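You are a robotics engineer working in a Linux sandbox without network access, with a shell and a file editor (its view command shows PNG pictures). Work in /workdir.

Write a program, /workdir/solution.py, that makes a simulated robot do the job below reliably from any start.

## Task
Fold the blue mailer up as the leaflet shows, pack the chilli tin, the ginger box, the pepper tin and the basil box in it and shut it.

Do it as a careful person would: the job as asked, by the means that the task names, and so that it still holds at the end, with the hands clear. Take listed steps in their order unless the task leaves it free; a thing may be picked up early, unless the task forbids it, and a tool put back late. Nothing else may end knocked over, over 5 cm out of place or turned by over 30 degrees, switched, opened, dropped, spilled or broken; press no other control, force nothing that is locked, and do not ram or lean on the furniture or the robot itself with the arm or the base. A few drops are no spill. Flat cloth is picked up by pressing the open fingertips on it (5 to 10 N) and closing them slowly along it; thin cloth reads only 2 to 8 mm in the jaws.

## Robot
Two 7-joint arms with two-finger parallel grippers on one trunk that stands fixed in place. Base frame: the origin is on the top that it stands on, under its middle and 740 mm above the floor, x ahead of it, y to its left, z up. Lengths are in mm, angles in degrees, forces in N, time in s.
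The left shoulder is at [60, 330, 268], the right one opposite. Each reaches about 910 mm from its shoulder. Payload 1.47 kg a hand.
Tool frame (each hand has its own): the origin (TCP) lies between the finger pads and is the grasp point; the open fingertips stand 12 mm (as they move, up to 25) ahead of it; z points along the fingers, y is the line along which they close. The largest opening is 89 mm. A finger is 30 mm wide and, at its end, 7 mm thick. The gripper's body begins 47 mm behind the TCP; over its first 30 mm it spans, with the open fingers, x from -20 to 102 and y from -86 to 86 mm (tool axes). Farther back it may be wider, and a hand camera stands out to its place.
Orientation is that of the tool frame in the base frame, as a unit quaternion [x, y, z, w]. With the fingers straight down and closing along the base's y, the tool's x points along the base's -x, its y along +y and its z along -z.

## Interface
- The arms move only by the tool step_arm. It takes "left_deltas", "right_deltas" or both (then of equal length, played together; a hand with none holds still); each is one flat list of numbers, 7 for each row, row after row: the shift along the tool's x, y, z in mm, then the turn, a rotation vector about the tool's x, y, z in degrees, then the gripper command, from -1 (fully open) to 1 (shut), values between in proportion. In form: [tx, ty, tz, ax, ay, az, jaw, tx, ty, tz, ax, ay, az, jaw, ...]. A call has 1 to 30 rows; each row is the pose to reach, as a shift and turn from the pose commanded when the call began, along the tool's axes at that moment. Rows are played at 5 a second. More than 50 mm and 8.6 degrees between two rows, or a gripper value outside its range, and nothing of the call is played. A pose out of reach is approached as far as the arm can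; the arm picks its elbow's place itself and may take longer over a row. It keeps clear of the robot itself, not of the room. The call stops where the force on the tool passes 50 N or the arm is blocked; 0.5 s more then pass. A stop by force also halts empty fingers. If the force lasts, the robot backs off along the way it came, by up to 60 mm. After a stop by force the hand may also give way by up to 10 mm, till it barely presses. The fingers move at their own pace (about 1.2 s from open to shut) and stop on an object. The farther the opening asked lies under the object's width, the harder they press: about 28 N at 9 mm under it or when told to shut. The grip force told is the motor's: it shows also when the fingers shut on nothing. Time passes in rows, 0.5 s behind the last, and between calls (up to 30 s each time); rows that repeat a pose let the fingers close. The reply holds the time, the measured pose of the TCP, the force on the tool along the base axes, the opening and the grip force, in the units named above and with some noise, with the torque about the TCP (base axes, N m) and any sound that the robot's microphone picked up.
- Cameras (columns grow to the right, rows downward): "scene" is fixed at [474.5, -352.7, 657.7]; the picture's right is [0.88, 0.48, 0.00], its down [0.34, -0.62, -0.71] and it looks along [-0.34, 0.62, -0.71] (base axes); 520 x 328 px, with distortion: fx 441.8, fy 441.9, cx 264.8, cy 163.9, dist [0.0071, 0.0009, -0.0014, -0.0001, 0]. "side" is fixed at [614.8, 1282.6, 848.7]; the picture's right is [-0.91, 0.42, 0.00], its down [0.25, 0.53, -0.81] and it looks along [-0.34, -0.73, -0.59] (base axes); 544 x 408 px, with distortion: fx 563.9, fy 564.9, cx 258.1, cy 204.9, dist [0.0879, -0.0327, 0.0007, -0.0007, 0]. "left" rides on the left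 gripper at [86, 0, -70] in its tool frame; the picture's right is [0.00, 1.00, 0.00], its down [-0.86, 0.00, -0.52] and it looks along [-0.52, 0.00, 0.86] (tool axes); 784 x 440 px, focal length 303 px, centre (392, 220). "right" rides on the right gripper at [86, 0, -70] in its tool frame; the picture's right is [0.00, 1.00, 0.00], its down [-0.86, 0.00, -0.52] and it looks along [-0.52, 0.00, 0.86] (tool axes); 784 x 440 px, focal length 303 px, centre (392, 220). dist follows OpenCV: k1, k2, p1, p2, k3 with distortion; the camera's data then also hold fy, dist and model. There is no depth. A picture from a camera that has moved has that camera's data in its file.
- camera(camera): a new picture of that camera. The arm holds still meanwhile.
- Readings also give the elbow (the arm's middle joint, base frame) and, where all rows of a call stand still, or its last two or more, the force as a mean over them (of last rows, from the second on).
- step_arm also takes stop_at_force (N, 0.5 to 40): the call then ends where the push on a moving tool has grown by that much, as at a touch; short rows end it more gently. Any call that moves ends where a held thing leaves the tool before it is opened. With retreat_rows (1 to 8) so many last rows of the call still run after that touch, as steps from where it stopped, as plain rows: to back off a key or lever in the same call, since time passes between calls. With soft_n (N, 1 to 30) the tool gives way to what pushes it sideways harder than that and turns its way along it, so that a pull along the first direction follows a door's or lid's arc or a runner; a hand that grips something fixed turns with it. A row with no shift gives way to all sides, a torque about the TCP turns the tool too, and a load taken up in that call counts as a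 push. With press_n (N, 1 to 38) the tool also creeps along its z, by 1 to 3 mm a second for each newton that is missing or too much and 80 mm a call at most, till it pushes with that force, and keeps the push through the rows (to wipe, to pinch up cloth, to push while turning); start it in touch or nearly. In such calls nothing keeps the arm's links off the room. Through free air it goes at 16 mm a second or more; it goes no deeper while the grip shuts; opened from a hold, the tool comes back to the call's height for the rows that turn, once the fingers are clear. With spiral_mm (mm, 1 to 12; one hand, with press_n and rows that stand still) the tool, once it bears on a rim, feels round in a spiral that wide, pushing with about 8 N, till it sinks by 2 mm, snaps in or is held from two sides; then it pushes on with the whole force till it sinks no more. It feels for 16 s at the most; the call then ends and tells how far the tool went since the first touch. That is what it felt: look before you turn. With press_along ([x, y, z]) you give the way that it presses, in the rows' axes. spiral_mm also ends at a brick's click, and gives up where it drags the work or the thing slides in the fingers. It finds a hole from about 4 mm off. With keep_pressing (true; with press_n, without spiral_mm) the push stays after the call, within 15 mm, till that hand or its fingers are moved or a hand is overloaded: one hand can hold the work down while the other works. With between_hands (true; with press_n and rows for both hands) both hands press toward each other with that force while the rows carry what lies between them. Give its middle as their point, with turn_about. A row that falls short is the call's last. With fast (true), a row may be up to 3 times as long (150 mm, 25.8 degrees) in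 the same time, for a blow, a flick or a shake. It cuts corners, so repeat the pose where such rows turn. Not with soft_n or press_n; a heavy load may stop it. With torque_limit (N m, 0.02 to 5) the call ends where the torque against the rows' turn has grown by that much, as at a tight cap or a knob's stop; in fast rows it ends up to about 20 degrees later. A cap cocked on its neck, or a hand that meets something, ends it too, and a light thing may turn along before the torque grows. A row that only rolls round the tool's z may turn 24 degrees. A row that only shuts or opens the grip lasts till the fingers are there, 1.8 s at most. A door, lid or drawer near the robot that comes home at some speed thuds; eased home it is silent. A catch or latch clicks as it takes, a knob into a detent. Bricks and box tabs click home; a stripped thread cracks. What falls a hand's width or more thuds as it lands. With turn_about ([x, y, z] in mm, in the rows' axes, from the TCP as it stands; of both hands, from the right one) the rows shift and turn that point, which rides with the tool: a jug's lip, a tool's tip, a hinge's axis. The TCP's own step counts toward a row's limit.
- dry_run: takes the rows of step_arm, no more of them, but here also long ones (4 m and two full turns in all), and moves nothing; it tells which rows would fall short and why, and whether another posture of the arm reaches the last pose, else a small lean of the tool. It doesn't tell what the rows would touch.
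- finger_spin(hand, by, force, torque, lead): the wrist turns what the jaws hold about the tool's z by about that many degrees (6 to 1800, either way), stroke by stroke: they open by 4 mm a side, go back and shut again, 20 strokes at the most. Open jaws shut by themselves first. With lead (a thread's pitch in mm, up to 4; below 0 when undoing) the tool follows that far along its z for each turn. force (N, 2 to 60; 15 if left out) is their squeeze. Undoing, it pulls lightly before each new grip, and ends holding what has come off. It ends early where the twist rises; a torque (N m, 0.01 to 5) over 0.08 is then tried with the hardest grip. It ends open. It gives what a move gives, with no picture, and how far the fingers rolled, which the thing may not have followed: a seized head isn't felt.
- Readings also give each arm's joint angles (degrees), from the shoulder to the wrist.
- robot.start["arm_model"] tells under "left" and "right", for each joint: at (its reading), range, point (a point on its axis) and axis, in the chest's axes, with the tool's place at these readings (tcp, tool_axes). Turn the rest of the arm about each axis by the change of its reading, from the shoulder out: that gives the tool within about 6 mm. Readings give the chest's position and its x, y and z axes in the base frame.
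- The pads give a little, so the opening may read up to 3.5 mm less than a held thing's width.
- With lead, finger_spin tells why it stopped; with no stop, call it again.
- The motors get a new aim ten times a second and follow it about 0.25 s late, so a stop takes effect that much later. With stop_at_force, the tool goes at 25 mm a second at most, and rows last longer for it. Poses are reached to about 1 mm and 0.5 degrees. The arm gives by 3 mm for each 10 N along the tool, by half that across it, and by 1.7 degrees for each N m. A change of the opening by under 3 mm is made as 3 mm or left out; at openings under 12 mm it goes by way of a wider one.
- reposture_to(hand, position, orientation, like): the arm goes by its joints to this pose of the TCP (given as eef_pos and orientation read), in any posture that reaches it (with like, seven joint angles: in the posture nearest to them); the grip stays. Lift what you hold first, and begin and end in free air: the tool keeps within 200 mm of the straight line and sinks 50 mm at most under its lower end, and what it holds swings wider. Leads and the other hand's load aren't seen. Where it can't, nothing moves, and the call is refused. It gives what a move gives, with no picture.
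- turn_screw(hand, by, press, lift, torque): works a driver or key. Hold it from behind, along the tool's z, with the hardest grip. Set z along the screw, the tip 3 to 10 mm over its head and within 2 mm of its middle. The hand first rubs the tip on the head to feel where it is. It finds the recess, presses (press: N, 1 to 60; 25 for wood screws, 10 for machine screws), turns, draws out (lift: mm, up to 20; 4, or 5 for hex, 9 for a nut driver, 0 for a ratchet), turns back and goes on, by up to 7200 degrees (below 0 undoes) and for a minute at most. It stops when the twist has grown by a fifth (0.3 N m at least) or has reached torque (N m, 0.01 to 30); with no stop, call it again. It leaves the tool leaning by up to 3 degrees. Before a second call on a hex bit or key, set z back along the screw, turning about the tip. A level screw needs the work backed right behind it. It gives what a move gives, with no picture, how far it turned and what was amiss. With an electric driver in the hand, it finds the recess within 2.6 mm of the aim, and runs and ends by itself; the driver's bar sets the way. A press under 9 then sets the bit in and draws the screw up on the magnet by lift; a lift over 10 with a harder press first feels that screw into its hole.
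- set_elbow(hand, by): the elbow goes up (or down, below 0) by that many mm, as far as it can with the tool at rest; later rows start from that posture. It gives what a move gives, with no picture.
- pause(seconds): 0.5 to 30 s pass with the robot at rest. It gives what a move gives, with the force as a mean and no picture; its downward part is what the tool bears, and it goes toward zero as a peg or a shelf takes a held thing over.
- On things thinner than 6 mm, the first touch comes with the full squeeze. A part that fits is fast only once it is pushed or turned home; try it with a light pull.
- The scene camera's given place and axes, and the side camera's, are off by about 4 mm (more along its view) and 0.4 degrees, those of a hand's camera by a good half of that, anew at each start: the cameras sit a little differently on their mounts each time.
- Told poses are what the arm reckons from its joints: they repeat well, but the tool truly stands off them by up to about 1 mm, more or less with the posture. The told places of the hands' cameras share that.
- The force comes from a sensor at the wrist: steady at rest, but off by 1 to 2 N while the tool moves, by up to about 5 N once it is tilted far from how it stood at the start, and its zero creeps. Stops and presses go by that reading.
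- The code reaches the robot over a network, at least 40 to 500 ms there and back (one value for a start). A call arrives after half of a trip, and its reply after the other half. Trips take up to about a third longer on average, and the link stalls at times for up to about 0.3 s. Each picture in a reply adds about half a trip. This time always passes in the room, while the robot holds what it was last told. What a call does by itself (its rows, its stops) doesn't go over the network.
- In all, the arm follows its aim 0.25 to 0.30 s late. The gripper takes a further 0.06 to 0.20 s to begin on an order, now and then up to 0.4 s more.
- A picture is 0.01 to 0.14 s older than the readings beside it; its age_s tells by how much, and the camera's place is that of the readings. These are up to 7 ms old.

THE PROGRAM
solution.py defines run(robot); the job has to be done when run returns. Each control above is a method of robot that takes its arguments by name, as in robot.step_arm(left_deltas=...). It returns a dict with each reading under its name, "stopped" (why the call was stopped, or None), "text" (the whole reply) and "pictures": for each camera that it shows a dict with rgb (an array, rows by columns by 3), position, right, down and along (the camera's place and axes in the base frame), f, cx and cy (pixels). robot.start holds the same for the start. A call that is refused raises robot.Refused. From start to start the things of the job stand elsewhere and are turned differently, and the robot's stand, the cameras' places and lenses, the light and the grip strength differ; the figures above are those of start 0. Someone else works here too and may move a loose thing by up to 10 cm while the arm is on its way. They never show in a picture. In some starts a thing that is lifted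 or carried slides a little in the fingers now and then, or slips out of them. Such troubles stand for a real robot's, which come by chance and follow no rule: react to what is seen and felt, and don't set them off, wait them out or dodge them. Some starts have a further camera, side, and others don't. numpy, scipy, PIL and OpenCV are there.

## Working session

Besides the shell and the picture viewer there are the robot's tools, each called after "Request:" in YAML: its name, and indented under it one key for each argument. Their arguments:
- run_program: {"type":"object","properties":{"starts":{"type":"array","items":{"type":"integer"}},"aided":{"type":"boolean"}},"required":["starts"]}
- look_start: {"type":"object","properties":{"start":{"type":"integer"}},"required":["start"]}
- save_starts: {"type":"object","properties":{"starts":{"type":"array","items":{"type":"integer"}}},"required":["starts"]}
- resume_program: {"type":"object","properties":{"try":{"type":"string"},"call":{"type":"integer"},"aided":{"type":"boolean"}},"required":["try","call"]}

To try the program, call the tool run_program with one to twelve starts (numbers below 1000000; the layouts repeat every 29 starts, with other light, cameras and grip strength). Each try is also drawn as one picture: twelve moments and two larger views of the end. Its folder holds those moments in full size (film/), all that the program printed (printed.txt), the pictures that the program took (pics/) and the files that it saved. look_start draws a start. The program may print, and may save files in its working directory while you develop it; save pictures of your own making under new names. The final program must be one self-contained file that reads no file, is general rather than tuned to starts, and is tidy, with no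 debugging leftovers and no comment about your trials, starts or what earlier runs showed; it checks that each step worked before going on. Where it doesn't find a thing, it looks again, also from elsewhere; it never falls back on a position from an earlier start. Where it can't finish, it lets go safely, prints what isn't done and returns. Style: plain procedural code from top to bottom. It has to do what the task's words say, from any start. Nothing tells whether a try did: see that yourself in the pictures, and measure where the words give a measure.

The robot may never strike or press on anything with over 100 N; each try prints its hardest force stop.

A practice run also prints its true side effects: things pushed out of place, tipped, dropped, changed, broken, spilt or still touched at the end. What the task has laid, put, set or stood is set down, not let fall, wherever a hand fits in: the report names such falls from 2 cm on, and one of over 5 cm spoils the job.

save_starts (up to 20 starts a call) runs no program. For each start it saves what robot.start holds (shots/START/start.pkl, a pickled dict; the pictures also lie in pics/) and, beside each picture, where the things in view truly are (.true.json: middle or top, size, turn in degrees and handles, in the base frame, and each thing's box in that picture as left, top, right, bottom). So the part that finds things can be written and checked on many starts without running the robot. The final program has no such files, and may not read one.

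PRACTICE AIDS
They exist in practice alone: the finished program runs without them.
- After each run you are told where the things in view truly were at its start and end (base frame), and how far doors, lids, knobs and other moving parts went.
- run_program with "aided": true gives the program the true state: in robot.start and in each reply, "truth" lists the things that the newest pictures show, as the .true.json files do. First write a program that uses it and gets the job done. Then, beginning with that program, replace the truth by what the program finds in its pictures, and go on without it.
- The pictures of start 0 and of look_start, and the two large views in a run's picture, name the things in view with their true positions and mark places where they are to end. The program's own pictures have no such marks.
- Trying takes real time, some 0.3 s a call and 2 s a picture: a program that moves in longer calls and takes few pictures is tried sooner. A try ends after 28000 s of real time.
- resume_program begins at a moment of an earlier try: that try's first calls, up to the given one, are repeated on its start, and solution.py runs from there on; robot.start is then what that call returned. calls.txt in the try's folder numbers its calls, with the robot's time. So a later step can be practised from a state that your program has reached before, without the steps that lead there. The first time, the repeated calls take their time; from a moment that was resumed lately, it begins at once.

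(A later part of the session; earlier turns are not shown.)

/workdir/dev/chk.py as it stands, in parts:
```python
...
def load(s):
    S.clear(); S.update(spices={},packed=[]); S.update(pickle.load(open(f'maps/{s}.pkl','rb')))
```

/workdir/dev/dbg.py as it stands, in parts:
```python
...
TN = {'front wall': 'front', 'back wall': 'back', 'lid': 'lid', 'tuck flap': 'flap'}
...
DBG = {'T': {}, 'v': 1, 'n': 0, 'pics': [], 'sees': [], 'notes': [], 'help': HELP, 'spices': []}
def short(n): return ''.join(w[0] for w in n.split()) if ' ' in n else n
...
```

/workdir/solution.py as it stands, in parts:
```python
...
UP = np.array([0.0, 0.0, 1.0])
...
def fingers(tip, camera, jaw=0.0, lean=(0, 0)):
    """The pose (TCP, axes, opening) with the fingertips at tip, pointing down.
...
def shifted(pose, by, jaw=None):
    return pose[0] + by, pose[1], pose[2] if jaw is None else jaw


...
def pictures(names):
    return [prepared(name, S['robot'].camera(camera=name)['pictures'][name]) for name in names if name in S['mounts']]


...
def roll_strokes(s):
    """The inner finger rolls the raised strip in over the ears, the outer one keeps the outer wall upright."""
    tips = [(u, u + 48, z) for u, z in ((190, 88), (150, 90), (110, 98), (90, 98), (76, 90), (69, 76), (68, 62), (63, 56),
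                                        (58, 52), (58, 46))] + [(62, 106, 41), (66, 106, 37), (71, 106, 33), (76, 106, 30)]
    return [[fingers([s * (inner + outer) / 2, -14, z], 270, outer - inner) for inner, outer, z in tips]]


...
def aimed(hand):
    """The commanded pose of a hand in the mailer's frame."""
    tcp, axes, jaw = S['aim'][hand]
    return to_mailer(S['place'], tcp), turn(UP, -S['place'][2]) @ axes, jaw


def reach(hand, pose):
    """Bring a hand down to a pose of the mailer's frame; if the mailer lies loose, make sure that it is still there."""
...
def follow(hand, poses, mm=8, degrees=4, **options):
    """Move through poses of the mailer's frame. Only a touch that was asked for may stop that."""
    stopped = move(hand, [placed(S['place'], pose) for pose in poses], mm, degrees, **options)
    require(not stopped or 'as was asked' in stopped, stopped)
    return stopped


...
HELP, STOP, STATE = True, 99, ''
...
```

```bash
cd /workdir && grep -E '#(11[0-9]|12[0-9]|130) ' runs/036_start26/moves.txt | cut -c1-170; echo; grep -E '#(9[2-9]|10[0-9]|11[0-9]|12[0-4]) ' runs/036_start2/moves.txt | cut -c1-170; echo;  grep -E '#(32[0-9]|33[0-9]|34[0-9]|35[0-2]) ' runs/036_start5/moves.txt | cut -c1-170; grep -E '#(12[7-9]|130|37[1-7]) ' runs/036_start0/moves.txt | cut -c1-220
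```

```text
  #110 t=174 l prepare>carry>pinch_front>reach>travel>make_way>watch>go tip [45.5 43.9 55.6] F [ 0.3 -0.2  0.1] oF [-0.1  0.4 -0.3] op 0.0   [ 56 -14   3 159   1  34  92]
  #111 t=177 l prepare>carry>pinch_front>reach>travel>make_way>watch>go>swing tip [267.9  43.5 194.5] F [-0.   0.1  0.2] oF [-0.   0.4 -0.5] op 0.0   [ 23 -16   0 135   0
  #112 t=178 l prepare>carry>pinch_front>reach>travel>make_way>watch>go tip [268.1  43.5 194.7] F [-0.1  0.1  0.2] oF [-0.2  0.2 -0.1] op 0.0   [ 23 -16   0 135   0  61  
  #113 t=179 r prepare>carry>pinch_front>reach>travel>go tip [ -23.8 -119.6  101.1] F [ 0.3  0.1 -0.3] oF [-0.   0.1  0.2] op 0.0   [ 36 -30  13 162   9  47  99]
  #114 t=182 r prepare>carry>pinch_front>reach>travel>go>swing tip [ 71.7 -85.3 100. ] F [ 0.4  0.3 -0.3] oF [0.1 0.2 0.1] op 0.0   [ 46  -7   3 143   0  44  17]
  #115 t=183 r prepare>carry>pinch_front>reach>travel>go tip [ 72.1 -85.6  80.3] F [ 0.2  0.3 -0.3] oF [0.  0.2 0.1] op 64.8   [ 46  -4   3 145   0  39  17]
  #120 t=184 r prepare>carry>pinch_front>reach>travel>go tip [ 72.  -85.3  80.2] F [-0.   0.1 -0.2] oF [0.  0.  0.2] op 64.8   [ 46  -4   3 144   0  39  17]
  #121 t=187 r prepare>carry>pinch_front tip [ 72.1 -85.4  14.1] F [ 0.2  0.2 -0.2] oF [-0.   0.4  0. ] op 64.8   [ 45   6   4 146   0  26  18]
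  #122 t=195 r prepare>carry>pinch_front tip [ 72.6 -60.8  14.5] F [0.7 0.6 4. ] oF [0.  0.2 0. ] op 8.4   [ 47   6   5 145   0  27  21]
  #123 t=197 r prepare>carry>pinch_front>squeeze tip [ 72.5 -60.9  14.5] F [0.6 0.4 3.9] oF [0.  0.2 0.1] op 8.4   [ 47   6   5 145   0  27  21]
  #124 t=198 r prepare>carry>pinch_front>squeeze tip [ 72.5 -60.9  14.5] F [0.6 0.6 3.9] oF [0.  0.2 0. ] op 8.4   [ 47   6   5 145   0  27  21]
  #125 t=199 r prepare>carry>pinch_front>squeeze tip [ 72.5 -60.9  14.5] F [0.5 0.5 3.9] oF [-0.   0.1  0.1] op 8.4   [ 47   6   5 145   0  27  21]
  #126 t=200 r prepare>carry>pinch_front>squeeze tip [ 72.4 -60.9  14.5] F [0.7 0.6 3.7] oF [0.1 0.1 0.1] op 8.4   [ 47   6   5 145   0  27  21]
  #127 t=201 r prepare>carry>pinch_front>squeeze tip [ 72.4 -60.9  14.5] F [0.5 0.5 3.6] oF [-0.1  0.2  0.1] op 8.4   [ 47   6   5 145   0  27  21]
  #128 t=203 r let_go tip [ 71.9 -89.3  13.3] F [ 0.3  0.1 -0.1] oF [-0.2  0.1  0.1] op 71.6   [ 45   6   4 147   0  26  18]
  #129 t=204 r let_go>rise tip [ 71.5 -89.5 106.1] F [-0.3  0.1  0. ] oF [-0.1  0.2  0. ] op 71.6   [ 44  -7   4 144   1  43  16]
  #130 t=205 r rise tip [ 71.7 -90.  151.5] F [-0.1  0.4 -0.3] oF [-0.3  0.3  0. ] op 71.6   [ 47 -12   1 140   0  52  17]

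  #92 t=160 r pinch_front>reach>travel>go tip [-71.6 -85.6  80.7] F [ 0.   0.1 -0.2] oF [ 0.7 -0.9  0.6] op 64.4   [ 44  10   0 126   0  43 108]
  #93 t=164 r pinch_front tip [-71.8 -85.3  14.4] F [-0.1  0.2 -0.1] oF [ 0.6 -0.8  0.6] op 64.4   [ 44  19   0 127   0  33 108]
  #94 t=172 r pinch_front tip [-72.  -61.2  14.6] F [-0.   0.4  2.4] oF [ 0.4 -0.8  0.5] op 6.7   [ 45  15   0 132   0  32 109]
  #95 t=173 r pinch_front>squeeze tip [-72.  -61.2  14.6] F [-0.3  0.6  2.5] oF [ 0.8 -1.1  0.2] op 6.7   [ 45  15   0 132   0  32 109]
  #96 t=174 r pinch_front>squeeze tip [-72.  -61.2  14.6] F [-0.1  0.7  2.5] oF [ 0.5 -0.7  0.7] op 6.7   [ 45  15   0 132   0  32 109]
  #97 t=176 r pinch_front>squeeze tip [-72.  -61.2  14.6] F [-0.2  0.5  2.5] oF [ 0.5 -0.8  0.3] op 6.7   [ 45  15   0 132   0  32 109]
  #98 t=177 r pinch_front>squeeze tip [-72.  -61.2  14.6] F [-0.2  0.5  2.6] oF [ 0.4 -0.6  0.4] op 6.7   [ 45  15   0 132   0  32 109]
  #99 t=178 r pinch_front>squeeze tip [-72.  -61.2  14.6] F [-0.1  0.4  2.5] oF [ 0.3 -0.7  0.2] op 6.7   [ 45  15   0 132   0  32 109]
  #100 t=179 r pinch_front tip [-72.  -61.3  14.4] F [-0.5  1.4  4.7] oF [ 0.4 -0.4  0.5] op 7.0   [ 45  15   0 132   0  32 109]
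  #105 t=182 l press_down>reach>travel>go tip [  75.9 -176.4  319.7] F [ 0.1 -0.8  0.4] oF [-0.9  2.1  4.8] op 0.0   [ 22 -19   1 117   0  81  71]
  #106 t=184 l press_down>reach>travel>go>swing tip [ 80.5 103.6 320.4] F [ 0.2 -1.   0.6] oF [-0.5  1.2  4.2] op 0.0   [ 68 -36   1 129   1  86   6]
  #107 t=185 l press_down>reach>travel>go tip [ 81.  102.9  28.3] F [ 0.8 -0.5  0. ] oF [-0.3  1.9  5. ] op 0.0   [ 67 -13   3 164   1  28   5]
  #108 t=187 l press_down tip [ 80.2 102.8   5.9] F [-0.  -0.5  0.1] oF [-0.6  2.   4.8] op 0.0   [ 67  -7   4 165   1  22   6]
  #109 t=188 l press_down tip [ 79.8 102.7   1.8] F [ 8.2 -1.6 19.5] oF [-0.5  1.6  4.4] op 0.0   [ 67  -6   4 165   1  21   6]
  #110 t=192 r  tip [-72.6  18.4 130.5] F [-4.5 -2.7 -0.8] oF [ 6.5 -0.8 18.8] op 3.3   [ 47 -13   3 143   0  49 113]
  #112 t=196 r  tip [-71.7 -32.9  94.9] F [-0.5  1.7 -1.6] oF [ 6.1 -1.3 18.2] op 3.0   [ 45   0   2 136   0  43 110]
  #113 t=197 l let_go tip [ 80.4 103.3  18.1] F [-0.1 -0.  -0.2] oF [ 0.   0.1 -0.4] op 0.0   [ 67 -10   4 165   1  25   5]
  #114 t=201 l watch>go tip [ 81.1 102.9  55.4] F [-0.2 -0.4 -0.3] oF [-0.   0.2 -0.4] op 0.0   [ 67 -19   4 164   2  35   5]
  #115 t=204 l watch>go>swing tip [ 85.7 169.9 195. ] F [ 0.6 -0.8 -0.1] oF [-0.1  0.3 -0.3] op 0.0   [  83  -33    0  148    0   65 -101]
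  #116 t=205 l watch>go tip [ 85.6 169.9 194.8] F [ 0.5 -0.7  0.2] oF [-0.1  0.3 -0.4] op 0.0   [  83  -33    0  148    0   65 -101]
  #117 t=207 r  tip [-71.7 -65.8  14.4] F [-0.8  0.3  2.4] oF [ 0.1 -0.7  0. ] op 3.0   [ 44  15   1 132   0  31 110]
  #122 t=211 r let_go tip [-71.9 -89.5  12.7] F [0.3 0.5 0.3] oF [ 0.4 -0.8 -0.1] op 71.8   [ 43  20   1 126  -1  33 109]
  #123 t=212 r let_go>rise tip [-71.9 -88.9 106.2] F [-0.1  0.  -0.1] oF [ 0.1 -0.7 -0.1] op 71.8   [ 43   8   1 124   0  47 109]
  #124 t=213 r rise tip [-71.6 -89.7 151.6] F [-0.1  0.3 -0.1] oF [ 0.3 -0.8 -0.2] op 71.8   [ 43   5   1 120   0  54 108]

  #321 t=517 l  tip [101.8   4.1  53.8] F [ 0.8 -0.5  1.3] oF [-2.3  0.6  7.7] op 19.5   [ 20 -23   7 166   4  38  72]
  #322 t=519 l  tip [102.6   1.1  49.6] F [ 1.3 -1.   9. ] oF [-2.1  1.5  7.6] op 19.5   [ 20 -22   8 166   4  37  72]
  #323 t=521 l  tip [103.1  -0.8  43.2] F [ 1.6 -0.3 15.8] oF [-2.   2.7  7.6] op 21.2   [ 20 -20   8 167   4  34  72]
  #328 t=524 r let_go tip [-70.7 -90.2  12. ] F [-0.1  0.3  0.2] oF [ 1.6  0.1 13.1] op 72.0   [ 59   9   2 144  -1  26  14]
  #329 t=525 r let_go>rise tip [-70.7 -90.3 106.2] F [-0.4  0.3  0.2] oF [ 1.8 -0.1 12.8] op 72.0   [ 58  -5   3 141   0  43  13]
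  #334 t=527 r roll_in>reach>travel>go tip [-71.2 -90.5 150.9] F [0.1 0.2 0. ] oF [ 1.4  0.1 13. ] op 72.0   [ 57  -9   3 137   0  52  12]
  #335 t=530 r roll_in>reach>travel>go>swing tip [-214.8  -13.5  150.9] F [-0.3  0.3  0.3] oF [ 1.5 -0.2 12.5] op 72.0   [ 81 -31   0 155   0  55 124]
  #336 t=531 r roll_in>reach>travel>go tip [-214.1  -14.5   88.6] F [-0.4  0.2  0.2] oF [ 0.5  0.2 13.3] op 48.0   [ 80 -24   1 161   1  42 123]
  #337 t=533 r roll_in tip [-114.3  -13.8   98. ] F [-0.9  0.9  0.6] oF [ 0.8  0.5 13.7] op 48.0   [ 76  -7  -2 144   0  43 116]
  #338 t=538 r roll_in tip [-90.4 -13.6  22.9] F [0.7 0.3 1.1] oF [ 0.6 -0.   4.6] op 30.5 stopped in row 20 (right hand): the held thing left the tool  [ 74   7  -1 142 
  #339 t=540 r roll_in tip [-90.5 -14.4   8.2] F [0.8 0.9 1.1] oF [ 0.6 -0.   5.1] op 30.5   [ 74   9  -1 143   1  27 113]
  #340 t=542 r roll_in tip [-94.5 -14.6   7.3] F [-3.4  0.4  0.5] oF [ 1.2 -0.3  5.3] op 18.0   [ 74   9  -1 143   1  27 113]
  #341 t=543 r roll_in tip [-96.1 -14.7   7.8] F [-1.1 -0.6  0.2] oF [ 1.1 -0.3  5.8] op 9.2   [ 74   8  -1 144   0  26 114]
  #342 t=545 r roll_in tip [-99.9 -13.8   7.6] F [0.8 0.2 0. ] oF [ 0.5 -0.5  6. ] op 9.2   [ 74   8  -1 144   0  26 114]
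  #343 t=547 r roll_in tip [-100.4  -14.5    7.2] F [0.4 0.3 0.4] oF [0.6 0.  6. ] op 30.5   [ 74   8  -1 145   0  26 114]
  #344 t=548 r roll_in tip [-100.   -14.1   82. ] F [-0.8  0.3 -0.1] oF [ 2.  -0.5  4.9] op 30.8   [ 74  -3  -1 142   0  40 115]
  #345 t=550 r roll_in>set_jaw tip [-99.9 -14.1  81.7] F [0.6 0.1 0. ] oF [ 1.5 -0.3  5.1] op 9.2   [ 74  -3  -1 142   0  40 115]
  #346 t=551 r roll_in>set_jaw tip [-99.8 -14.1  81.7] F [0.8 0.2 0. ] oF [ 1.3 -0.4  5. ] op 9.2   [ 74  -3  -1 142   0  40 115]
  #347 t=552 r roll_in>set_jaw tip [-99.8 -14.1  81.7] F [0.8 0.2 0.1] oF [ 1.2 -0.3  5.1] op 9.2   [ 74  -3  -1 142   0  40 115]
  #348 t=554 r roll_in tip [-101.7  -10.8   58.7] F [-5.9 -1.5  6.8] oF [0.9 1.6 7.6] op 9.2   [ 74   0   0 143   0  36 115]
  #349 t=555 r roll_in>rise tip [-99.5 -10.5 141.8] F [ 3.5  0.2 -2.6] oF [-2.  -0.   5.2] op 8.8   [ 73  -9   0 138   0  51 115]
  #350 t=556 l let_go tip [102.6   0.9  63.4] F [ 0.3 -0.1 -0.3] oF [-0.1  0.1 -0.6] op 19.5   [ 20 -25   7 166   4  40  72]
  #351 t=557 l rise tip [102.2   0.4 143.5] F [ 0.4 -0.2 -0.6] oF [-0.3  0.2 -0.2] op 19.5   [ 20 -37   7 158   4  59  71]
  #352 t=558 r rise tip [-100.5  -10.   143.8] F [-0.4  0.  -0.4] oF [ 0.4 -0.3 -0.5] op 8.8   [ 73 -10   0 137   0  51 115]
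  #127 t=224 l press_down>reach>travel>go>swing tip [409.8 279.7 194.5] F [ 0.3  0.1 -0.1] oF [-0.1 -0.6 -0.2] op 0.0   [-20 -16   0 135   0  61  30]
  #129 t=226 l press_down>reach>travel>go tip [211.6 174.6  65.8] F [ 0.   0.  -0.5] oF [-0.1 -0.5 -0.3] op 0.0   [ -3 -39  20 173  17  45  70]
  #130 t=227 l rise tip [211.7 176.1 143.6] F [ 0.2  3.2 -1.9] oF [-0.2 -3.9  1.2] op 0.0   [ -5 -51  16 165  14  64  69]
  #371 t=600 l fold_over>reach>travel>go>swing tip [189.6 109.3  63.5] F [2.4 0.  0.8] oF [ 3.5 -4.5  7.7] op 72.4   [-12  -2  -3 146  10  64  12]
  #372 t=602 l fold_over>reach>travel>go tip [186.7 109.   21.9] F [2.6 0.4 1.2] oF [ 4.6 -4.8  6.9] op 0.0   [-12   3  -3 147  12  58  11]
  #373 t=608 l fold_over tip [74.  37.4 21.7] F [ 1.9 -0.   0.2] oF [ 1.3 -2.4  6.2] op 0.0   [ 10 -13  24 163  -1  45  69]
  #375 t=615 l fold_over tip [154.2  83.6  22.2] F [2.4 0.4 1. ] oF [ 0.5 -2.8  2.5] op 0.0 stopped in row 17 (left hand): the arm was blocked  [ -7   0  -1 151  15  56  14]
  #376 t=616 l rise tip [154.1  83.6 148.3] F [2.3 0.2 1.6] oF [ 6.1 -5.5  4.9] op 0.0   [ -8 -18  -2 144  12  80  20]
  #377 t=618 r let_go tip [-69.9 -93.5  14.4] F [ 0.  -1.1  0.3] oF [2.9 0.3 1.6] op 71.6   [  60    9    6  143   -1   26 -146]
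```

```bash
cd /workdir && ls runs/036_start0 runs/036_start0/film; ls runs/036_start0/pics | head -5; ls runs/036_start0/pics | wc -l; grep -E '#(36[3-9]|37[0-9]) ' runs/036_start0/moves.txt | cut -c1-220 | head -5; sed -n '375p;129p' runs/036_start0/calls.txt | cut -c1-600; grep -E '#(12[0-2]) ' runs/036_start0/moves.txt | cut -c1-220; du -sh runs
```

```text
runs/036_start0:
calls.txt
dbg.pkl
film
film.png
log.txt
moves.txt
pics
printed.txt
solution.py

runs/036_start0/film:
00_0s.png
01_39s.png
02_113s.png
03_156s.png
04_209s.png
05_273s.png
06_351s.png
07_401s.png
08_454s.png
09_500s.png
10_556s.png
11_620s.png
000_left.json
000_left.png
000_right.json
000_right.png
000_scene.json
332
  #363 t=589 r pinch_front>reach>travel>go tip [-72.5 -90.   79.9] F [-0.4 -1.1  0.2] oF [ 1.   0.3 -0.1] op 71.6   [  62    0    5  141    0   39 -148]
  #364 t=592 r pinch_front tip [-72.  -89.6  13.4] F [-0.1 -1.4  0.1] oF [ 1.   0.3 -0.2] op 71.6   [  61    9    5  143   -1   27 -146]
  #365 t=596 r pinch_front tip [-70.4 -58.   17. ] F [-0.7  0.5  6.5] oF [ 0.8  0.3 -0.2] op 3.6   [  62   10    7  140    0   28 -145]
  #366 t=597 r pinch_front tip [-70.7 -59.   15.7] F [0.5 0.6 7.2] oF [ 0.9  0.2 -0.2] op 3.2   [  63   10    7  139   -1   29 -143]
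  #371 t=600 l fold_over>reach>travel>go>swing tip [189.6 109.3  63.5] F [2.4 0.  0.8] oF [ 3.5 -4.5  7.7] op 72.4   [-12  -2  -3 146  10  64  12]
129 227.1 s step_arm
375 618.3 s step_arm
  #120 t=218 r prepare>push tip [186.9 -49.5   0.8] F [-0.1  0.1 -0.3] oF [ 0.   0.1 -0.6] op 0.0   [ 55  38   7  98  -6  43 129]
  #121 t=220 r prepare>push tip [211.3  77.5  20.2] F [-0.4 -0.3 -0.3] oF [ 0.1  0.  -0.6] op 0.0   [ 56  36   7  97  -6  46 129]
  #122 t=221 r prepare>push>rise tip [211.2  77.9 145.1] F [-0.1 -0.4  0.3] oF [ 0.   0.1 -0.6] op 0.0   [ 55  26   8  91  -4  62 128]
959M	runs
```

View /workdir/runs/036_start0/film.png

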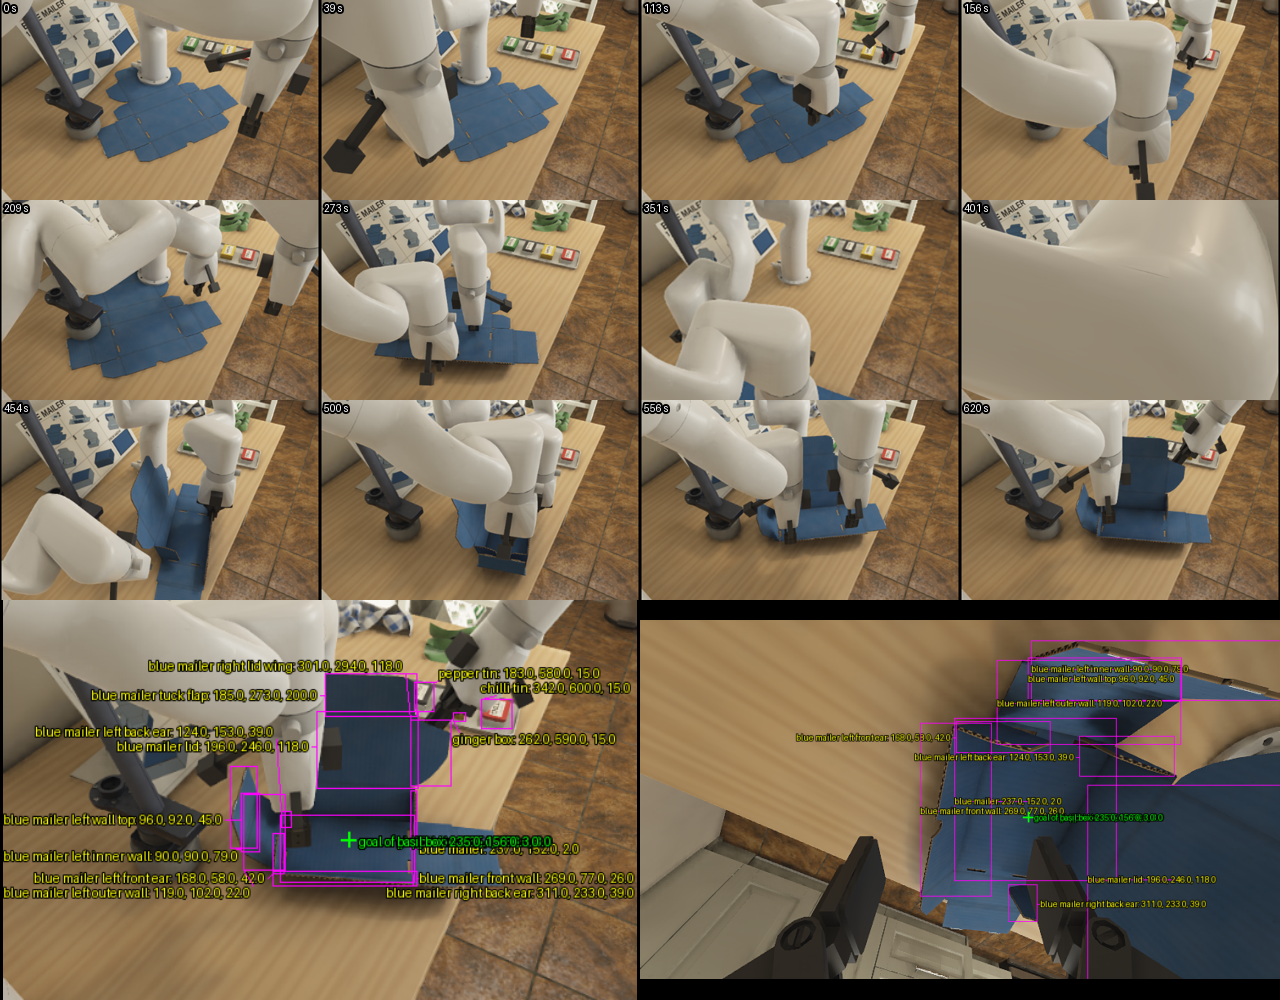

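```bash
cd /workdir && cat > build.py <<'EOF'
"""build.py [help] [stop=K] [from=RUN:CALL] [exp=FILE]: writes the development solution.py"""
import sys,pickle,zlib,base64,glob
PARTS='core vis room strokes plan ops steps'.split()
def write(path,helped=False,stop=99,state='',exp=None):
    open(path,'w').write(''.join(open(f'/workdir/dev/{p}.py').read() for p in PARTS)+f'\nHELP, STOP, STATE = {helped}, {stop}, {state!r}\n'+open('/workdir/dev/dbg.py').read()+(open(exp).read() if exp else ''))
if __name__=='__main__':
    a=dict((x.split('=')+[1])[:2] for x in sys.argv[1:]); state=''
    if 'from' in a:
        r,n=a['from'].split(':'); n=int(n); D=pickle.load(open(f'runs/{r}/dbg.pkl','rb')); m,step,att,st,k=[x for x in D['notes'] if x[0]<=n][-1]
        if m!=n:
            e=[e for e in D['sees'] if e['n']==n][0]; st=dict(e['S'],place=e['got'][0],angles=e['got'][1])
        state=base64.b64encode(zlib.compress(pickle.dumps((n,k,dict(st,**D['map']))))).decode(); print('resume at',step,k)
    write('solution.py','help' in a,int(a.get('stop',99)),state,a.get('exp'))
EOF
cat > /tmp/x1.py <<'EOF'

def peek(tag):
    pictures(['scene', 'left', 'right']); T = DBG['T']; m = T.get('blue mailer')
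    print('PEEK', tag, len(DBG['pics']), m and (m['centre'], m['yaw'], m['tilt']), {short(TN[n[12:]]): round(t['now']) for n, t in T.items() if 'now' in t})
def main():
    hand, s = 'right', -1
    peek('start')
    (stroke,) = roll_strokes(s)
    reach(hand, stroke[0])
    follow(hand, stroke[:4], 20)
    follow(hand, stroke[4:] + [shifted(stroke[-1], -14 * UP)], 6)
    peek('rolled')
    for inner in (80, 88, 95):
        follow(hand, [fingers([s * (105 + inner) / 2, -14, 16], 270, 96 - inner)] * 4, 3)
    peek('squeezed')
    follow(hand, [shifted(aimed(hand), -10 * UP)], 1.5, stop_at_force=25)
    peek('pushed')
    follow(hand, [shifted(aimed(hand), 0, jaw) for jaw in (14, 14, 14, 30, 30)])
    peek('opened')
    follow(hand, [fingers([s * 100, -14, 82], 270, 30)], 25)
    peek('up')
EOF
python build.py help from=036_start5:333 exp=/tmp/x1.py; sed -n '330,335p' runs/036_start5/calls.txt
```

```text
resume at roll_first_wall 7
330 525.1 s camera
331 525.2 s camera
332 525.3 s camera
333 525.4 s camera
334 526.8 s step_arm
335 529.8 s reposture_to
```

Request:
resume_program:
  try: "036_start5"
  call: 333
  aided: true

```text
start 5: the program ran to its end; ended at 537 s after 8 calls; force stops 1, the hardest at 59 N; side effects: parcel right back ear is still touched; parcel left inner is still touched; parcel right front ear is still touched; picture: runs/037_start5/film.png
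truly, at the start (base frame, mm): blue mailer middle [229.0, 147.0, 2.0], turned 108.0 degrees; chilli tin middle [225.0, 520.0, 15.0], turned 89.0 degrees; blue mailer inside top [225.0, 146.0, 3.0], turned 108.0 degrees; ginger box middle [145.0, 522.0, 15.0], turned 89.0 degrees; pepper tin middle [65.0, 524.0, 15.0], turned 89.0 degrees; basil box middle [-15.0, 526.0, 15.0], turned 89.0 degrees; green napkin middle [153.0, 786.0, 18.0], its own corners [[183.0, 770.0, 1.0], [193.0, 891.0, 10.0], [57.0, 781.0, 51.0], [83.0, 709.0, 1.0]], 30% lying open; blue mailer left front ear middle [355.0, 53.0, 2.0], turned to -0.0 degrees (shut 90.0, open 0.0); blue mailer left wall top middle [281.0, -15.0, 2.0], turned to 0.0 degrees (shut 90.0, open 0.0); blue mailer left outer wall middle [270.0, 18.0, 2.0], turned to 0.0 degrees (shut 90.0, open 0.0); blue mailer left inner wall middle [291.0, -48.0, 2.0], turned to 0.0 degrees (shut 90.0, open 0.0); blue mailer front wall middle [318.0, 175.0, 2.0], turned to 0.0 degrees (shut 90.0, open 0.0); blue checked towel middle [-126.0, 793.0, 16.0], its own corners [[8.0, 782.0, 1.0], [-37.0, 856.0, 5.0], [-266.0, 781.0, 3.0], [-164.0, 656.0, 1.0]], 30% lying open; white parts tray middle [105.0, 523.0, 6.0], turned 89.0 degrees; blue mailer left back ear middle [181.0, -2.0, 2.0], turned to 0.0 degrees (shut 90.0, open 0.0); blue mailer back wall middle [141.0, 119.0, 2.0], turned to -0.0 degrees (shut 90.0, open 0.0)
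truly, at the end (base frame, mm): blue mailer middle [233.0, 136.0, 2.0], turned 48.0 degrees; chilli tin middle [225.0, 520.0, 15.0], turned 89.0 degrees; blue mailer inside top [230.0, 138.0, 3.0], turned 48.0 degrees; ginger box middle [145.0, 522.0, 15.0], turned 89.0 degrees; pepper tin middle [65.0, 524.0, 15.0], turned 89.0 degrees; basil box middle [-15.0, 526.0, 15.0], turned 89.0 degrees; blue mailer left inner wall middle [161.0, 54.0, 62.0], turned to 19.6 degrees (shut 90.0, open 0.0); blue mailer right front ear middle [325.0, 189.0, 32.0], turned to 88.1 degrees (shut 90.0, open 0.0); blue mailer right back ear middle [277.0, 235.0, 31.0], turned to 83.4 degrees (shut 90.0, open 0.0); blue mailer left front ear middle [191.0, 38.0, 32.0], turned to 88.7 degrees (shut 90.0, open 0.0); blue mailer left wall top middle [139.0, 30.0, 51.0], turned to 95.4 degrees (shut 90.0, open 0.0); blue mailer left outer wall middle [151.0, 43.0, 26.0], turned to 49.4 degrees (shut 90.0, open 0.0); blue mailer left back ear middle [141.0, 83.0, 31.0], turned to 88.2 degrees (shut 90.0, open 0.0); blue mailer right outer wall middle [323.0, 237.0, 2.0], turned to 0.0 degrees (shut 90.0, open 0.0); blue mailer right lid wing middle [265.0, 261.0, 125.0], turned to 0.3 degrees (shut 90.0, open 0.0); blue mailer left lid wing middle [112.0, 89.0, 125.0], turned to 0.1 degrees (shut 90.0, open 0.0)
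truly, parts that move: blue mailer left front ear turns from 90 (shut) to 0 (open) degrees: -0 at the start, -0 to 155 on the way, 88.7 at the end; blue mailer left wall top turns from 90 (shut) to 0 (open) degrees: 0 at the start, -0.2 to 95.8 on the way, 95.4 at the end; blue mailer left outer wall turns from 90 (shut) to 0 (open) degrees: 0 at the start, -0.3 to 83.2 on the way, 49.4 at the end; blue mailer left inner wall turns from 90 (shut) to 0 (open) degrees: 0 at the start, 0 to 37.9 on the way, 19.6 at the end; blue mailer front wall turns from 90 (shut) to 0 (open) degrees: 0 at the start, 0 to 110.1 on the way, 92.2 at the end; blue mailer left back ear turns from 90 (shut) to 0 (open) degrees: 0 at the start, -4.1 to 147.3 on the way, 88.2 at the end; blue mailer back wall turns from 90 (shut) to 0 (open) degrees: -0 at the start, -0 to 92.2 on the way, 92.2 at the end; blue mailer right front ear turns from 90 (shut) to 0 (open) degrees: -0 at the start, -0 to 150.5 on the way, 88.1 at the end
```

```bash
cd /workdir; cat runs/037_start5/log.txt runs/037_start5/moves.txt | cut -c1-220
```

```text
PEEK start 3 ([231.0, 132.0, 2.0], 48.0, 0) {'rfe': 84, 'rbe': 81, 'ro': 0, 'rw': 0, 'rt': 0, 'lfe': 88, 'front': 92, 'ri': 0, 'back': 92, 'lid': -2}
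  #341 t=537 r  tip [-89.2 -13.2  59.1] F [-0.8  0.9  4.5] oF [1.1 0.1 5.1] op 37.5 stopped in row 17 (right hand): the force on the tool passed its limit at 59 N (the readings are from after the stop) 
FAILED stopped in row 17 (right hand): the force on the tool passed its limit at 59 N (the readings are from after the stop); the commanded pose is now the measured one
end 341 537.2 1
  #338 t=530 r reach>travel>go>swing tip [-214.3  -14.2   93.4] F [-0.2  0.2  0.1] oF [ 1.3  0.1 12.9] op 72.0   [ 79 -24   3 161   1  42 123]
  #339 t=531 r reach>travel>go tip [-214.2  -14.1   88.3] F [0.  0.4 0.2] oF [ 1.3  0.1 12.8] op 48.0   [ 79 -23   3 160   1  43 123]
  #340 t=533 r  tip [-114.2  -13.8   97.7] F [-0.5  0.3  0.4] oF [ 1.1 -0.2 12.8] op 48.0   [ 74  -7   0 143   0  43 116]
  #341 t=537 r  tip [-89.2 -13.2  59.1] F [-0.8  0.9  4.5] oF [1.1 0.1 5.1] op 37.5 stopped in row 17 (right hand): the force on the tool passed its limit at 59 N (the readings are from after the stop)  [ 72   3   0 138 
```

```bash
cd /workdir && ls runs/037_start5/pics runs/037_start5/film; cat > pv.py <<'EOF'
"""pv.py cols w h files...: montage to /tmp/m.png; file may end in :x0,y0,x1,y1"""
import sys,cv2,numpy as np
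c,w,h=map(int,sys.argv[1:4]); ims=[]
for f in sys.argv[4:]:
    f,_,b=f.partition(':'); im=cv2.imread(f)
    if b: x0,y0,x1,y1=map(int,b.split(',')); im=im[y0:y1,x0:x1]
    ims.append(cv2.resize(np.uint8(255*(im/255.)**.7),(w,h),interpolation=cv2.INTER_CUBIC))
while len(ims)%c: ims.append(ims[0]*0)
cv2.imwrite('/tmp/m.png',np.vstack([np.hstack(ims[i:i+c]) for i in range(0,len(ims),c)]))
EOF
python pv.py 2 640 380 $(ls runs/037_start5/pics/*.png | tail -3) $(ls runs/037_start5/film/*.png | tail -1)
```

```text
runs/037_start5/film:
00_0s.png
01_18s.png
02_71s.png
03_89s.png
04_120s.png
05_172s.png
06_205s.png
07_264s.png
08_322s.png
09_391s.png
10_492s.png
11_537s.png

runs/037_start5/pics:
369_side.json
369_side.png
371_scene.json
371_scene.png
372_left.json
372_left.png
373_right.json
373_right.png
```

View /tmp/m.png

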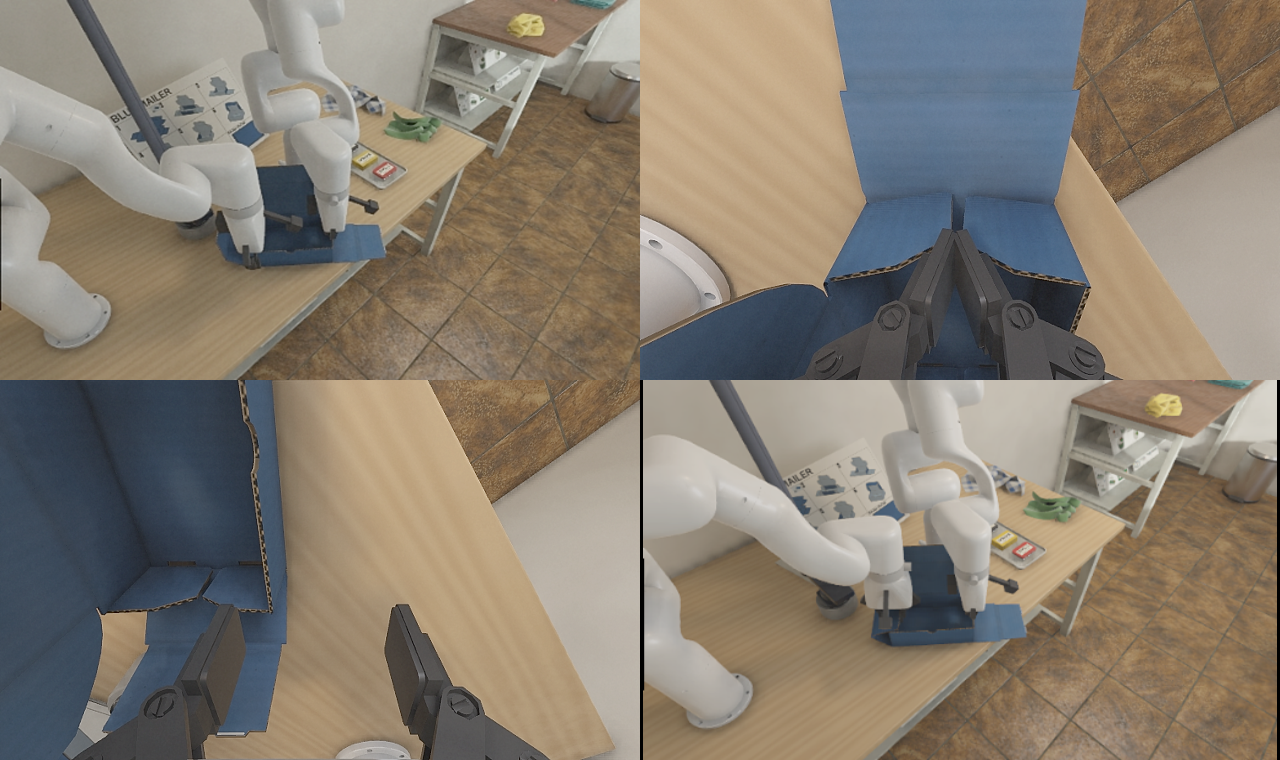

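```bash
cd /workdir && cat > /tmp/peek.py <<'EOF'

def peek(tag, cams=('scene', 'side', 'left', 'right')):
    pictures(cams); T = DBG['T']; m = T.get('blue mailer')
    print('PEEK', tag, DBG['n'], m and (m['centre'], m['yaw'], m['tilt']), ' '.join(f"{short(TN[n[12:]])}={t['now']:.0f}" for n, t in sorted(T.items()) if 'now' in t and abs(t['now']) > 3))
EOF
cat /tmp/peek.py >> dev/dbg.py
cat > /tmp/x1.py <<'EOF'
def main():
    hand, s = 'right', -1
    for k in range(9):
        follow('left', [shifted(aimed('left'), 1.5 * UP)] * 2)
        peek(k, ('scene', 'left'))
        if DBG['T']['blue mailer front wall']['now'] < 88.5: break
    (stroke,) = roll_strokes(s)
    reach(hand, stroke[0])
    follow(hand, stroke[:4], 20)
    peek('over', ('scene', 'left'))
    follow(hand, stroke[4:] + [shifted(stroke[-1], -14 * UP)], 6)
    peek('rolled')
    for inner in (80, 88, 95):
        follow(hand, [fingers([s * (105 + inner) / 2, -14, 16], 270, 96 - inner)] * 4, 3)
    peek('squeezed')
    follow(hand, [shifted(aimed(hand), -10 * UP)], 1.5, stop_at_force=25)
    peek('pushed')
    follow(hand, [shifted(aimed(hand), 0, jaw) for jaw in (14, 14, 14, 30, 30)])
    follow(hand, [fingers([s * 100, -14, 82], 270, 30)], 25)
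    peek('up')
EOF
python build.py help from=036_start5:333 exp=/tmp/x1.py
```

```text
resume at roll_first_wall 7
```

Request:
resume_program:
  try: "036_start5"
  call: 333
  aided: true

```text
start 5: the program ran to its end; ended at 546 s after 28 calls; force stops 1, the hardest at 50 N; side effects: parcel right front ear is still touched; parcel right back ear is still touched; parcel left inner is still touched; picture: runs/038_start5/film.png
truly, at the start (base frame, mm): blue mailer middle [229.0, 147.0, 2.0], turned 108.0 degrees; chilli tin middle [225.0, 520.0, 15.0], turned 89.0 degrees; blue mailer inside top [225.0, 146.0, 3.0], turned 108.0 degrees; ginger box middle [145.0, 522.0, 15.0], turned 89.0 degrees; pepper tin middle [65.0, 524.0, 15.0], turned 89.0 degrees; basil box middle [-15.0, 526.0, 15.0], turned 89.0 degrees; green napkin middle [153.0, 786.0, 18.0], its own corners [[183.0, 770.0, 1.0], [193.0, 891.0, 10.0], [57.0, 781.0, 51.0], [83.0, 709.0, 1.0]], 30% lying open; blue mailer left front ear middle [355.0, 53.0, 2.0], turned to -0.0 degrees (shut 90.0, open 0.0); blue mailer left wall top middle [281.0, -15.0, 2.0], turned to 0.0 degrees (shut 90.0, open 0.0); blue mailer left outer wall middle [270.0, 18.0, 2.0], turned to 0.0 degrees (shut 90.0, open 0.0); blue mailer left inner wall middle [291.0, -48.0, 2.0], turned to 0.0 degrees (shut 90.0, open 0.0); blue mailer front wall middle [318.0, 175.0, 2.0], turned to 0.0 degrees (shut 90.0, open 0.0); blue checked towel middle [-126.0, 793.0, 16.0], its own corners [[8.0, 782.0, 1.0], [-37.0, 856.0, 5.0], [-266.0, 781.0, 3.0], [-164.0, 656.0, 1.0]], 30% lying open; white parts tray middle [105.0, 523.0, 6.0], turned 89.0 degrees; blue mailer left back ear middle [181.0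, -2.0, 2.0], turned to 0.0 degrees (shut 90.0, open 0.0); blue mailer back wall middle [141.0, 119.0, 2.0], turned to -0.0 degrees (shut 90.0, open 0.0)
truly, at the end (base frame, mm): blue mailer middle [233.0, 136.0, 2.0], turned 48.0 degrees; chilli tin middle [225.0, 520.0, 15.0], turned 89.0 degrees; blue mailer inside top [230.0, 138.0, 3.0], turned 48.0 degrees; ginger box middle [145.0, 522.0, 15.0], turned 89.0 degrees; pepper tin middle [65.0, 524.0, 15.0], turned 89.0 degrees; basil box middle [-15.0, 526.0, 15.0], turned 89.0 degrees; blue mailer left inner wall middle [162.0, 56.0, 63.0], turned to 23.8 degrees (shut 90.0, open 0.0); blue mailer right back ear middle [274.0, 236.0, 34.0], turned to 84.5 degrees (shut 90.0, open 0.0); blue mailer right front ear middle [327.0, 187.0, 34.0], turned to 87.7 degrees (shut 90.0, open 0.0); blue mailer left front ear middle [193.0, 37.0, 34.0], turned to 89.8 degrees (shut 90.0, open 0.0); blue mailer left wall top middle [141.0, 32.0, 54.0], turned to 90.1 degrees (shut 90.0, open 0.0); blue mailer left outer wall middle [151.0, 44.0, 27.0], turned to 52.5 degrees (shut 90.0, open 0.0); blue mailer left back ear middle [139.0, 85.0, 34.0], turned to 89.0 degrees (shut 90.0, open 0.0); blue mailer right outer wall middle [323.0, 236.0, 2.0], turned to 0.1 degrees (shut 90.0, open 0.0); blue mailer right lid wing middle [256.0, 269.0, 125.0], turned to 0.3 degrees (shut 90.0, open 0.0); blue mailer left lid wing middle [103.0, 97.0, 125.0], turned to 0.1 degrees (shut 90.0, open 0.0)
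truly, parts that move: blue mailer left front ear turns from 90 (shut) to 0 (open) degrees: -0 at the start, -0 to 90.2 on the way, 89.8 at the end; blue mailer left wall top turns from 90 (shut) to 0 (open) degrees: 0 at the start, 0 to 90.1 on the way, 90.1 at the end; blue mailer left outer wall turns from 90 (shut) to 0 (open) degrees: 0 at the start, 0 to 52.5 on the way, 52.5 at the end; blue mailer left inner wall turns from 90 (shut) to 0 (open) degrees: 0 at the start, 0 to 23.8 on the way, 23.8 at the end; blue mailer front wall turns from 90 (shut) to 0 (open) degrees: 0 at the start, 0 to 92.2 on the way, 87.7 at the end; blue mailer left back ear turns from 90 (shut) to 0 (open) degrees: 0 at the start, 0 to 89 on the way, 89 at the end; blue mailer back wall turns from 90 (shut) to 0 (open) degrees: -0 at the start, -0 to 92.2 on the way, 86.3 at the end; blue mailer right front ear turns from 90 (shut) to 0 (open) degrees: 84.2 at the start, 84.2 to 87.7 on the way, 87.7 at the end
```

```bash
cd /workdir; d=$(ls -d runs/* | tail -1); cat $d/log.txt $d/moves.txt | cut -c1-150
```

```text
PEEK 0 337 ([231.0, 132.0, 2.0], 48.0, 0) back=92 front=92 lfe=88 rbe=82 rfe=84
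PEEK 1 340 ([231.0, 132.0, 2.0], 48.0, 0) back=92 front=92 lfe=88 rbe=82 rfe=84
PEEK 2 343 ([231.0, 132.0, 2.0], 48.0, 0) back=91 front=92 lfe=88 rbe=82 rfe=85
PEEK 3 346 ([231.0, 132.0, 2.0], 48.0, 0) back=90 front=91 lfe=88 rbe=82 rfe=85
PEEK 4 349 ([231.0, 132.0, 2.0], 48.0, 0) back=89 front=90 lfe=88 rbe=82 rfe=85
PEEK 5 352 ([231.0, 132.0, 2.0], 48.0, 0) back=88 front=90 lfe=88 rbe=82 rfe=84
PEEK 6 355 ([231.0, 132.0, 2.0], 48.0, 0) back=86 front=88 lfe=88 rbe=82 rfe=85
PEEK over 360 ([231.0, 132.0, 2.0], 48.0, 0) lfe=88 li=19 lo=50 lt=31 rbe=82 rfe=85
  #361 t=546 r  tip [-84.  -13.5  60.4] F [-1.1  1.5  2.5] oF [ 0.7 -0.7  3.3] op 47.2 stopped in row 17 (right hand): the force on the tool passed it
FAILED stopped in row 17 (right hand): the force on the tool passed its limit at 50 N (the readings are from after the stop); the commanded pose is no
end 361 545.9 1
  #335 t=528 l  tip [102.5   0.6  41.2] F [ 1.  -1.  10.7] oF [-0.2  0.4  0.1] op 21.2   [ 20 -20   8 167   3  34  72]
  #338 t=529 l  tip [102.5   1.8  41.7] F [ 1.4 -0.6  7.2] oF [-0.2  0.4  0.1] op 20.8   [ 20 -20   8 167   4  34  72]
  #341 t=530 l  tip [102.1   2.7  42.2] F [ 1.7 -0.2  5.6] oF [-0.1  0.4  0. ] op 20.8   [ 20 -20   8 167   4  35  72]
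  #344 t=531 l  tip [102.5   3.2  43.3] F [ 0.7 -0.9  4.4] oF [-0.1  0.3  0. ] op 20.8   [ 20 -21   8 167   4  35  72]
  #347 t=533 l  tip [102.3   3.4  44.4] F [ 0.5 -0.7  4.2] oF [-0.2  0.4  0.2] op 20.8   [ 20 -21   8 167   4  36  72]
  #350 t=534 l  tip [102.5   3.3  45.3] F [ 0.5 -0.7  4.1] oF [-0.1  0.4  0. ] op 20.8   [ 20 -21   8 167   4  36  72]
  #353 t=535 l  tip [102.1   3.3  47.2] F [ 1.4 -0.6  3.9] oF [-0.3  0.3  0.1] op 20.0   [ 20 -22   8 167   4  36  72]
  #356 t=538 r reach>travel>go>swing tip [-214.7  -13.9   93.2] F [-0.1  0.4  0.1] oF [ 1.  -0.6  4.2] op 72.0   [ 79 -23   3 160   1  43 123]
  #357 t=540 r reach>travel>go tip [-213.5  -13.7   88.3] F [0.  0.4 0. ] oF [ 0.9 -0.7  4.1] op 48.0   [ 79 -23   3 160   1  43 123]
  #358 t=542 r  tip [-114.1  -14.6   97.4] F [-0.3  0.3  0.3] oF [ 0.6 -0.7  4.4] op 48.0   [ 74  -7   0 143   0  43 116]
  #361 t=546 r  tip [-84.  -13.5  60.4] F [-1.1  1.5  2.5] oF [ 0.7 -0.7  3.3] op 47.2 stopped in row 17 (right hand): the force on the tool passed it
```

```bash
cd /workdir && cat > /tmp/x1.py <<'EOF'
def main():
    hand, s = 'right', -1
    follow('left', [shifted(aimed('left'), 7 * UP)] * 2)
    tips = [(u, u + 52, z) for u, z in ((190, 80), (150, 86), (110, 91), (90, 87), (76, 79), (69, 70), (65, 62), (60, 55), (54, 50), (54, 45))] + [(62, 106, 40), (66, 106, 37), (71, 106, 33), (76, 106, 30)]
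    stroke = [fingers([s * (inner + outer) / 2, -14, z], 270, outer - inner) for inner, outer, z in tips]
    reach(hand, stroke[0])
    for k in range(2, 11):
        follow(hand, stroke[k - (k == 2):k + 1], 10)
        peek(tips[k], ('right',))
    follow(hand, stroke[11:] + [shifted(stroke[-1], -14 * UP)], 6)
    peek('rolled')
    for inner in (80, 88, 95):
        follow(hand, [fingers([s * (105 + inner) / 2, -14, 16], 270, 96 - inner)] * 4, 3)
    peek('squeezed')
    follow(hand, [shifted(aimed(hand), -10 * UP)], 1.5, stop_at_force=25)
    peek('pushed')
    follow(hand, [shifted(aimed(hand), 0, jaw) for jaw in (14, 14, 14, 30, 30)])
    follow(hand, [fingers([s * 100, -14, 82], 270, 30)], 25)
    peek('up')
EOF
python build.py help from=036_start5:333 exp=/tmp/x1.py
```

```text
resume at roll_first_wall 7
```

Request:
resume_program:
  try: "036_start5"
  call: 333
  aided: true

```text
start 5: the program ran to its end; ended at 545 s after 23 calls; force stops 1, the hardest at 56 N; side effects: parcel right front ear is still touched; parcel right back ear is still touched; parcel left inner is still touched; picture: runs/039_start5/film.png
truly, at the start (base frame, mm): blue mailer middle [229.0, 147.0, 2.0], turned 108.0 degrees; chilli tin middle [225.0, 520.0, 15.0], turned 89.0 degrees; blue mailer inside top [225.0, 146.0, 3.0], turned 108.0 degrees; ginger box middle [145.0, 522.0, 15.0], turned 89.0 degrees; pepper tin middle [65.0, 524.0, 15.0], turned 89.0 degrees; basil box middle [-15.0, 526.0, 15.0], turned 89.0 degrees; green napkin middle [153.0, 786.0, 18.0], its own corners [[183.0, 770.0, 1.0], [193.0, 891.0, 10.0], [57.0, 781.0, 51.0], [83.0, 709.0, 1.0]], 30% lying open; blue mailer left front ear middle [355.0, 53.0, 2.0],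 turned to -0.0 degrees (shut 90.0, open 0.0); blue mailer left wall top middle [281.0, -15.0, 2.0], turned to 0.0 degrees (shut 90.0, open 0.0); blue mailer left outer wall middle [270.0, 18.0, 2.0], turned to 0.0 degrees (shut 90.0, open 0.0); blue mailer left inner wall middle [291.0, -48.0, 2.0], turned to 0.0 degrees (shut 90.0, open 0.0); blue mailer front wall middle [318.0, 175.0, 2.0], turned to 0.0 degrees (shut 90.0, open 0.0); blue checked towel middle [-126.0, 793.0, 16.0], its own corners [[8.0, 782.0, 1.0], [-37.0, 856.0, 5.0], [-266.0, 781.0, 3.0], [-164.0, 656.0, 1.0]], 30% lying open; white parts tray middle [105.0, 523.0, 6.0], turned 89.0 degrees; blue mailer left back ear middle [181.0, -2.0, 2.0], turned to 0.0 degrees (shut 90.0, open 0.0); blue mailer back wall middle [141.0, 119.0, 2.0], turned to -0.0 degrees (shut 90.0, open 0.0)
truly, at the end (base frame, mm): blue mailer middle [237.0, 140.0, 2.0], turned 48.0 degrees; chilli tin middle [225.0, 520.0, 15.0], turned 89.0 degrees; blue mailer inside top [234.0, 143.0, 3.0], turned 48.0 degrees; ginger box middle [145.0, 522.0, 15.0], turned 89.0 degrees; pepper tin middle [65.0, 524.0, 15.0], turned 89.0 degrees; basil box middle [-15.0, 526.0, 15.0], turned 89.0 degrees; blue mailer left inner wall middle [163.0, 57.0, 61.0], turned to 6.6 degrees (shut 90.0, open 0.0); blue mailer right back ear middle [278.0, 237.0, 32.0], turned to 89.9 degrees (shut 90.0, open 0.0); blue mailer right front ear middle [329.0, 190.0, 32.0], turned to 93.5 degrees (shut 90.0, open 0.0); blue mailer left front ear middle [196.0, 42.0, 32.0], turned to 88.5 degrees (shut 90.0, open 0.0); blue mailer left wall top middle [141.0, 33.0, 49.0], turned to 106.4 degrees (shut 90.0, open 0.0); blue mailer left outer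 wall middle [154.0, 47.0, 25.0], turned to 46.8 degrees (shut 90.0, open 0.0); blue mailer left back ear middle [144.0, 87.0, 32.0], turned to 86.0 degrees (shut 90.0, open 0.0); blue mailer right outer wall middle [327.0, 241.0, 2.0], turned to 0.0 degrees (shut 90.0, open 0.0); blue mailer right lid wing middle [267.0, 269.0, 125.0], turned to 0.3 degrees (shut 90.0, open 0.0); blue mailer left lid wing middle [112.0, 97.0, 125.0], turned to 0.1 degrees (shut 90.0, open 0.0)
truly, parts that move: blue mailer left front ear turns from 90 (shut) to 0 (open) degrees: -0 at the start, -0 to 91.1 on the way, 88.5 at the end; blue mailer left wall top turns from 90 (shut) to 0 (open) degrees: 0 at the start, 0 to 109.2 on the way, 106.4 at the end; blue mailer left outer wall turns from 90 (shut) to 0 (open) degrees: 0 at the start, 0 to 57.2 on the way, 46.8 at the end; blue mailer left inner wall turns from 90 (shut) to 0 (open) degrees: 0 at the start, 0 to 33.7 on the way, 6.6 at the end; blue mailer front wall turns from 90 (shut) to 0 (open) degrees: 0 at the start, 0 to 92.2 on the way, 90.3 at the end; blue mailer left back ear turns from 90 (shut) to 0 (open) degrees: 0 at the start, 0 to 91.2 on the way, 86 at the end; blue mailer back wall turns from 90 (shut) to 0 (open) degrees: -0 at the start, -0 to 92.2 on the way, 89.2 at the end; blue mailer right front ear turns from 90 (shut) to 0 (open) degrees: 84.2 at the start, 84.2 to 93.5 on the way, 93.5 at the end
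```

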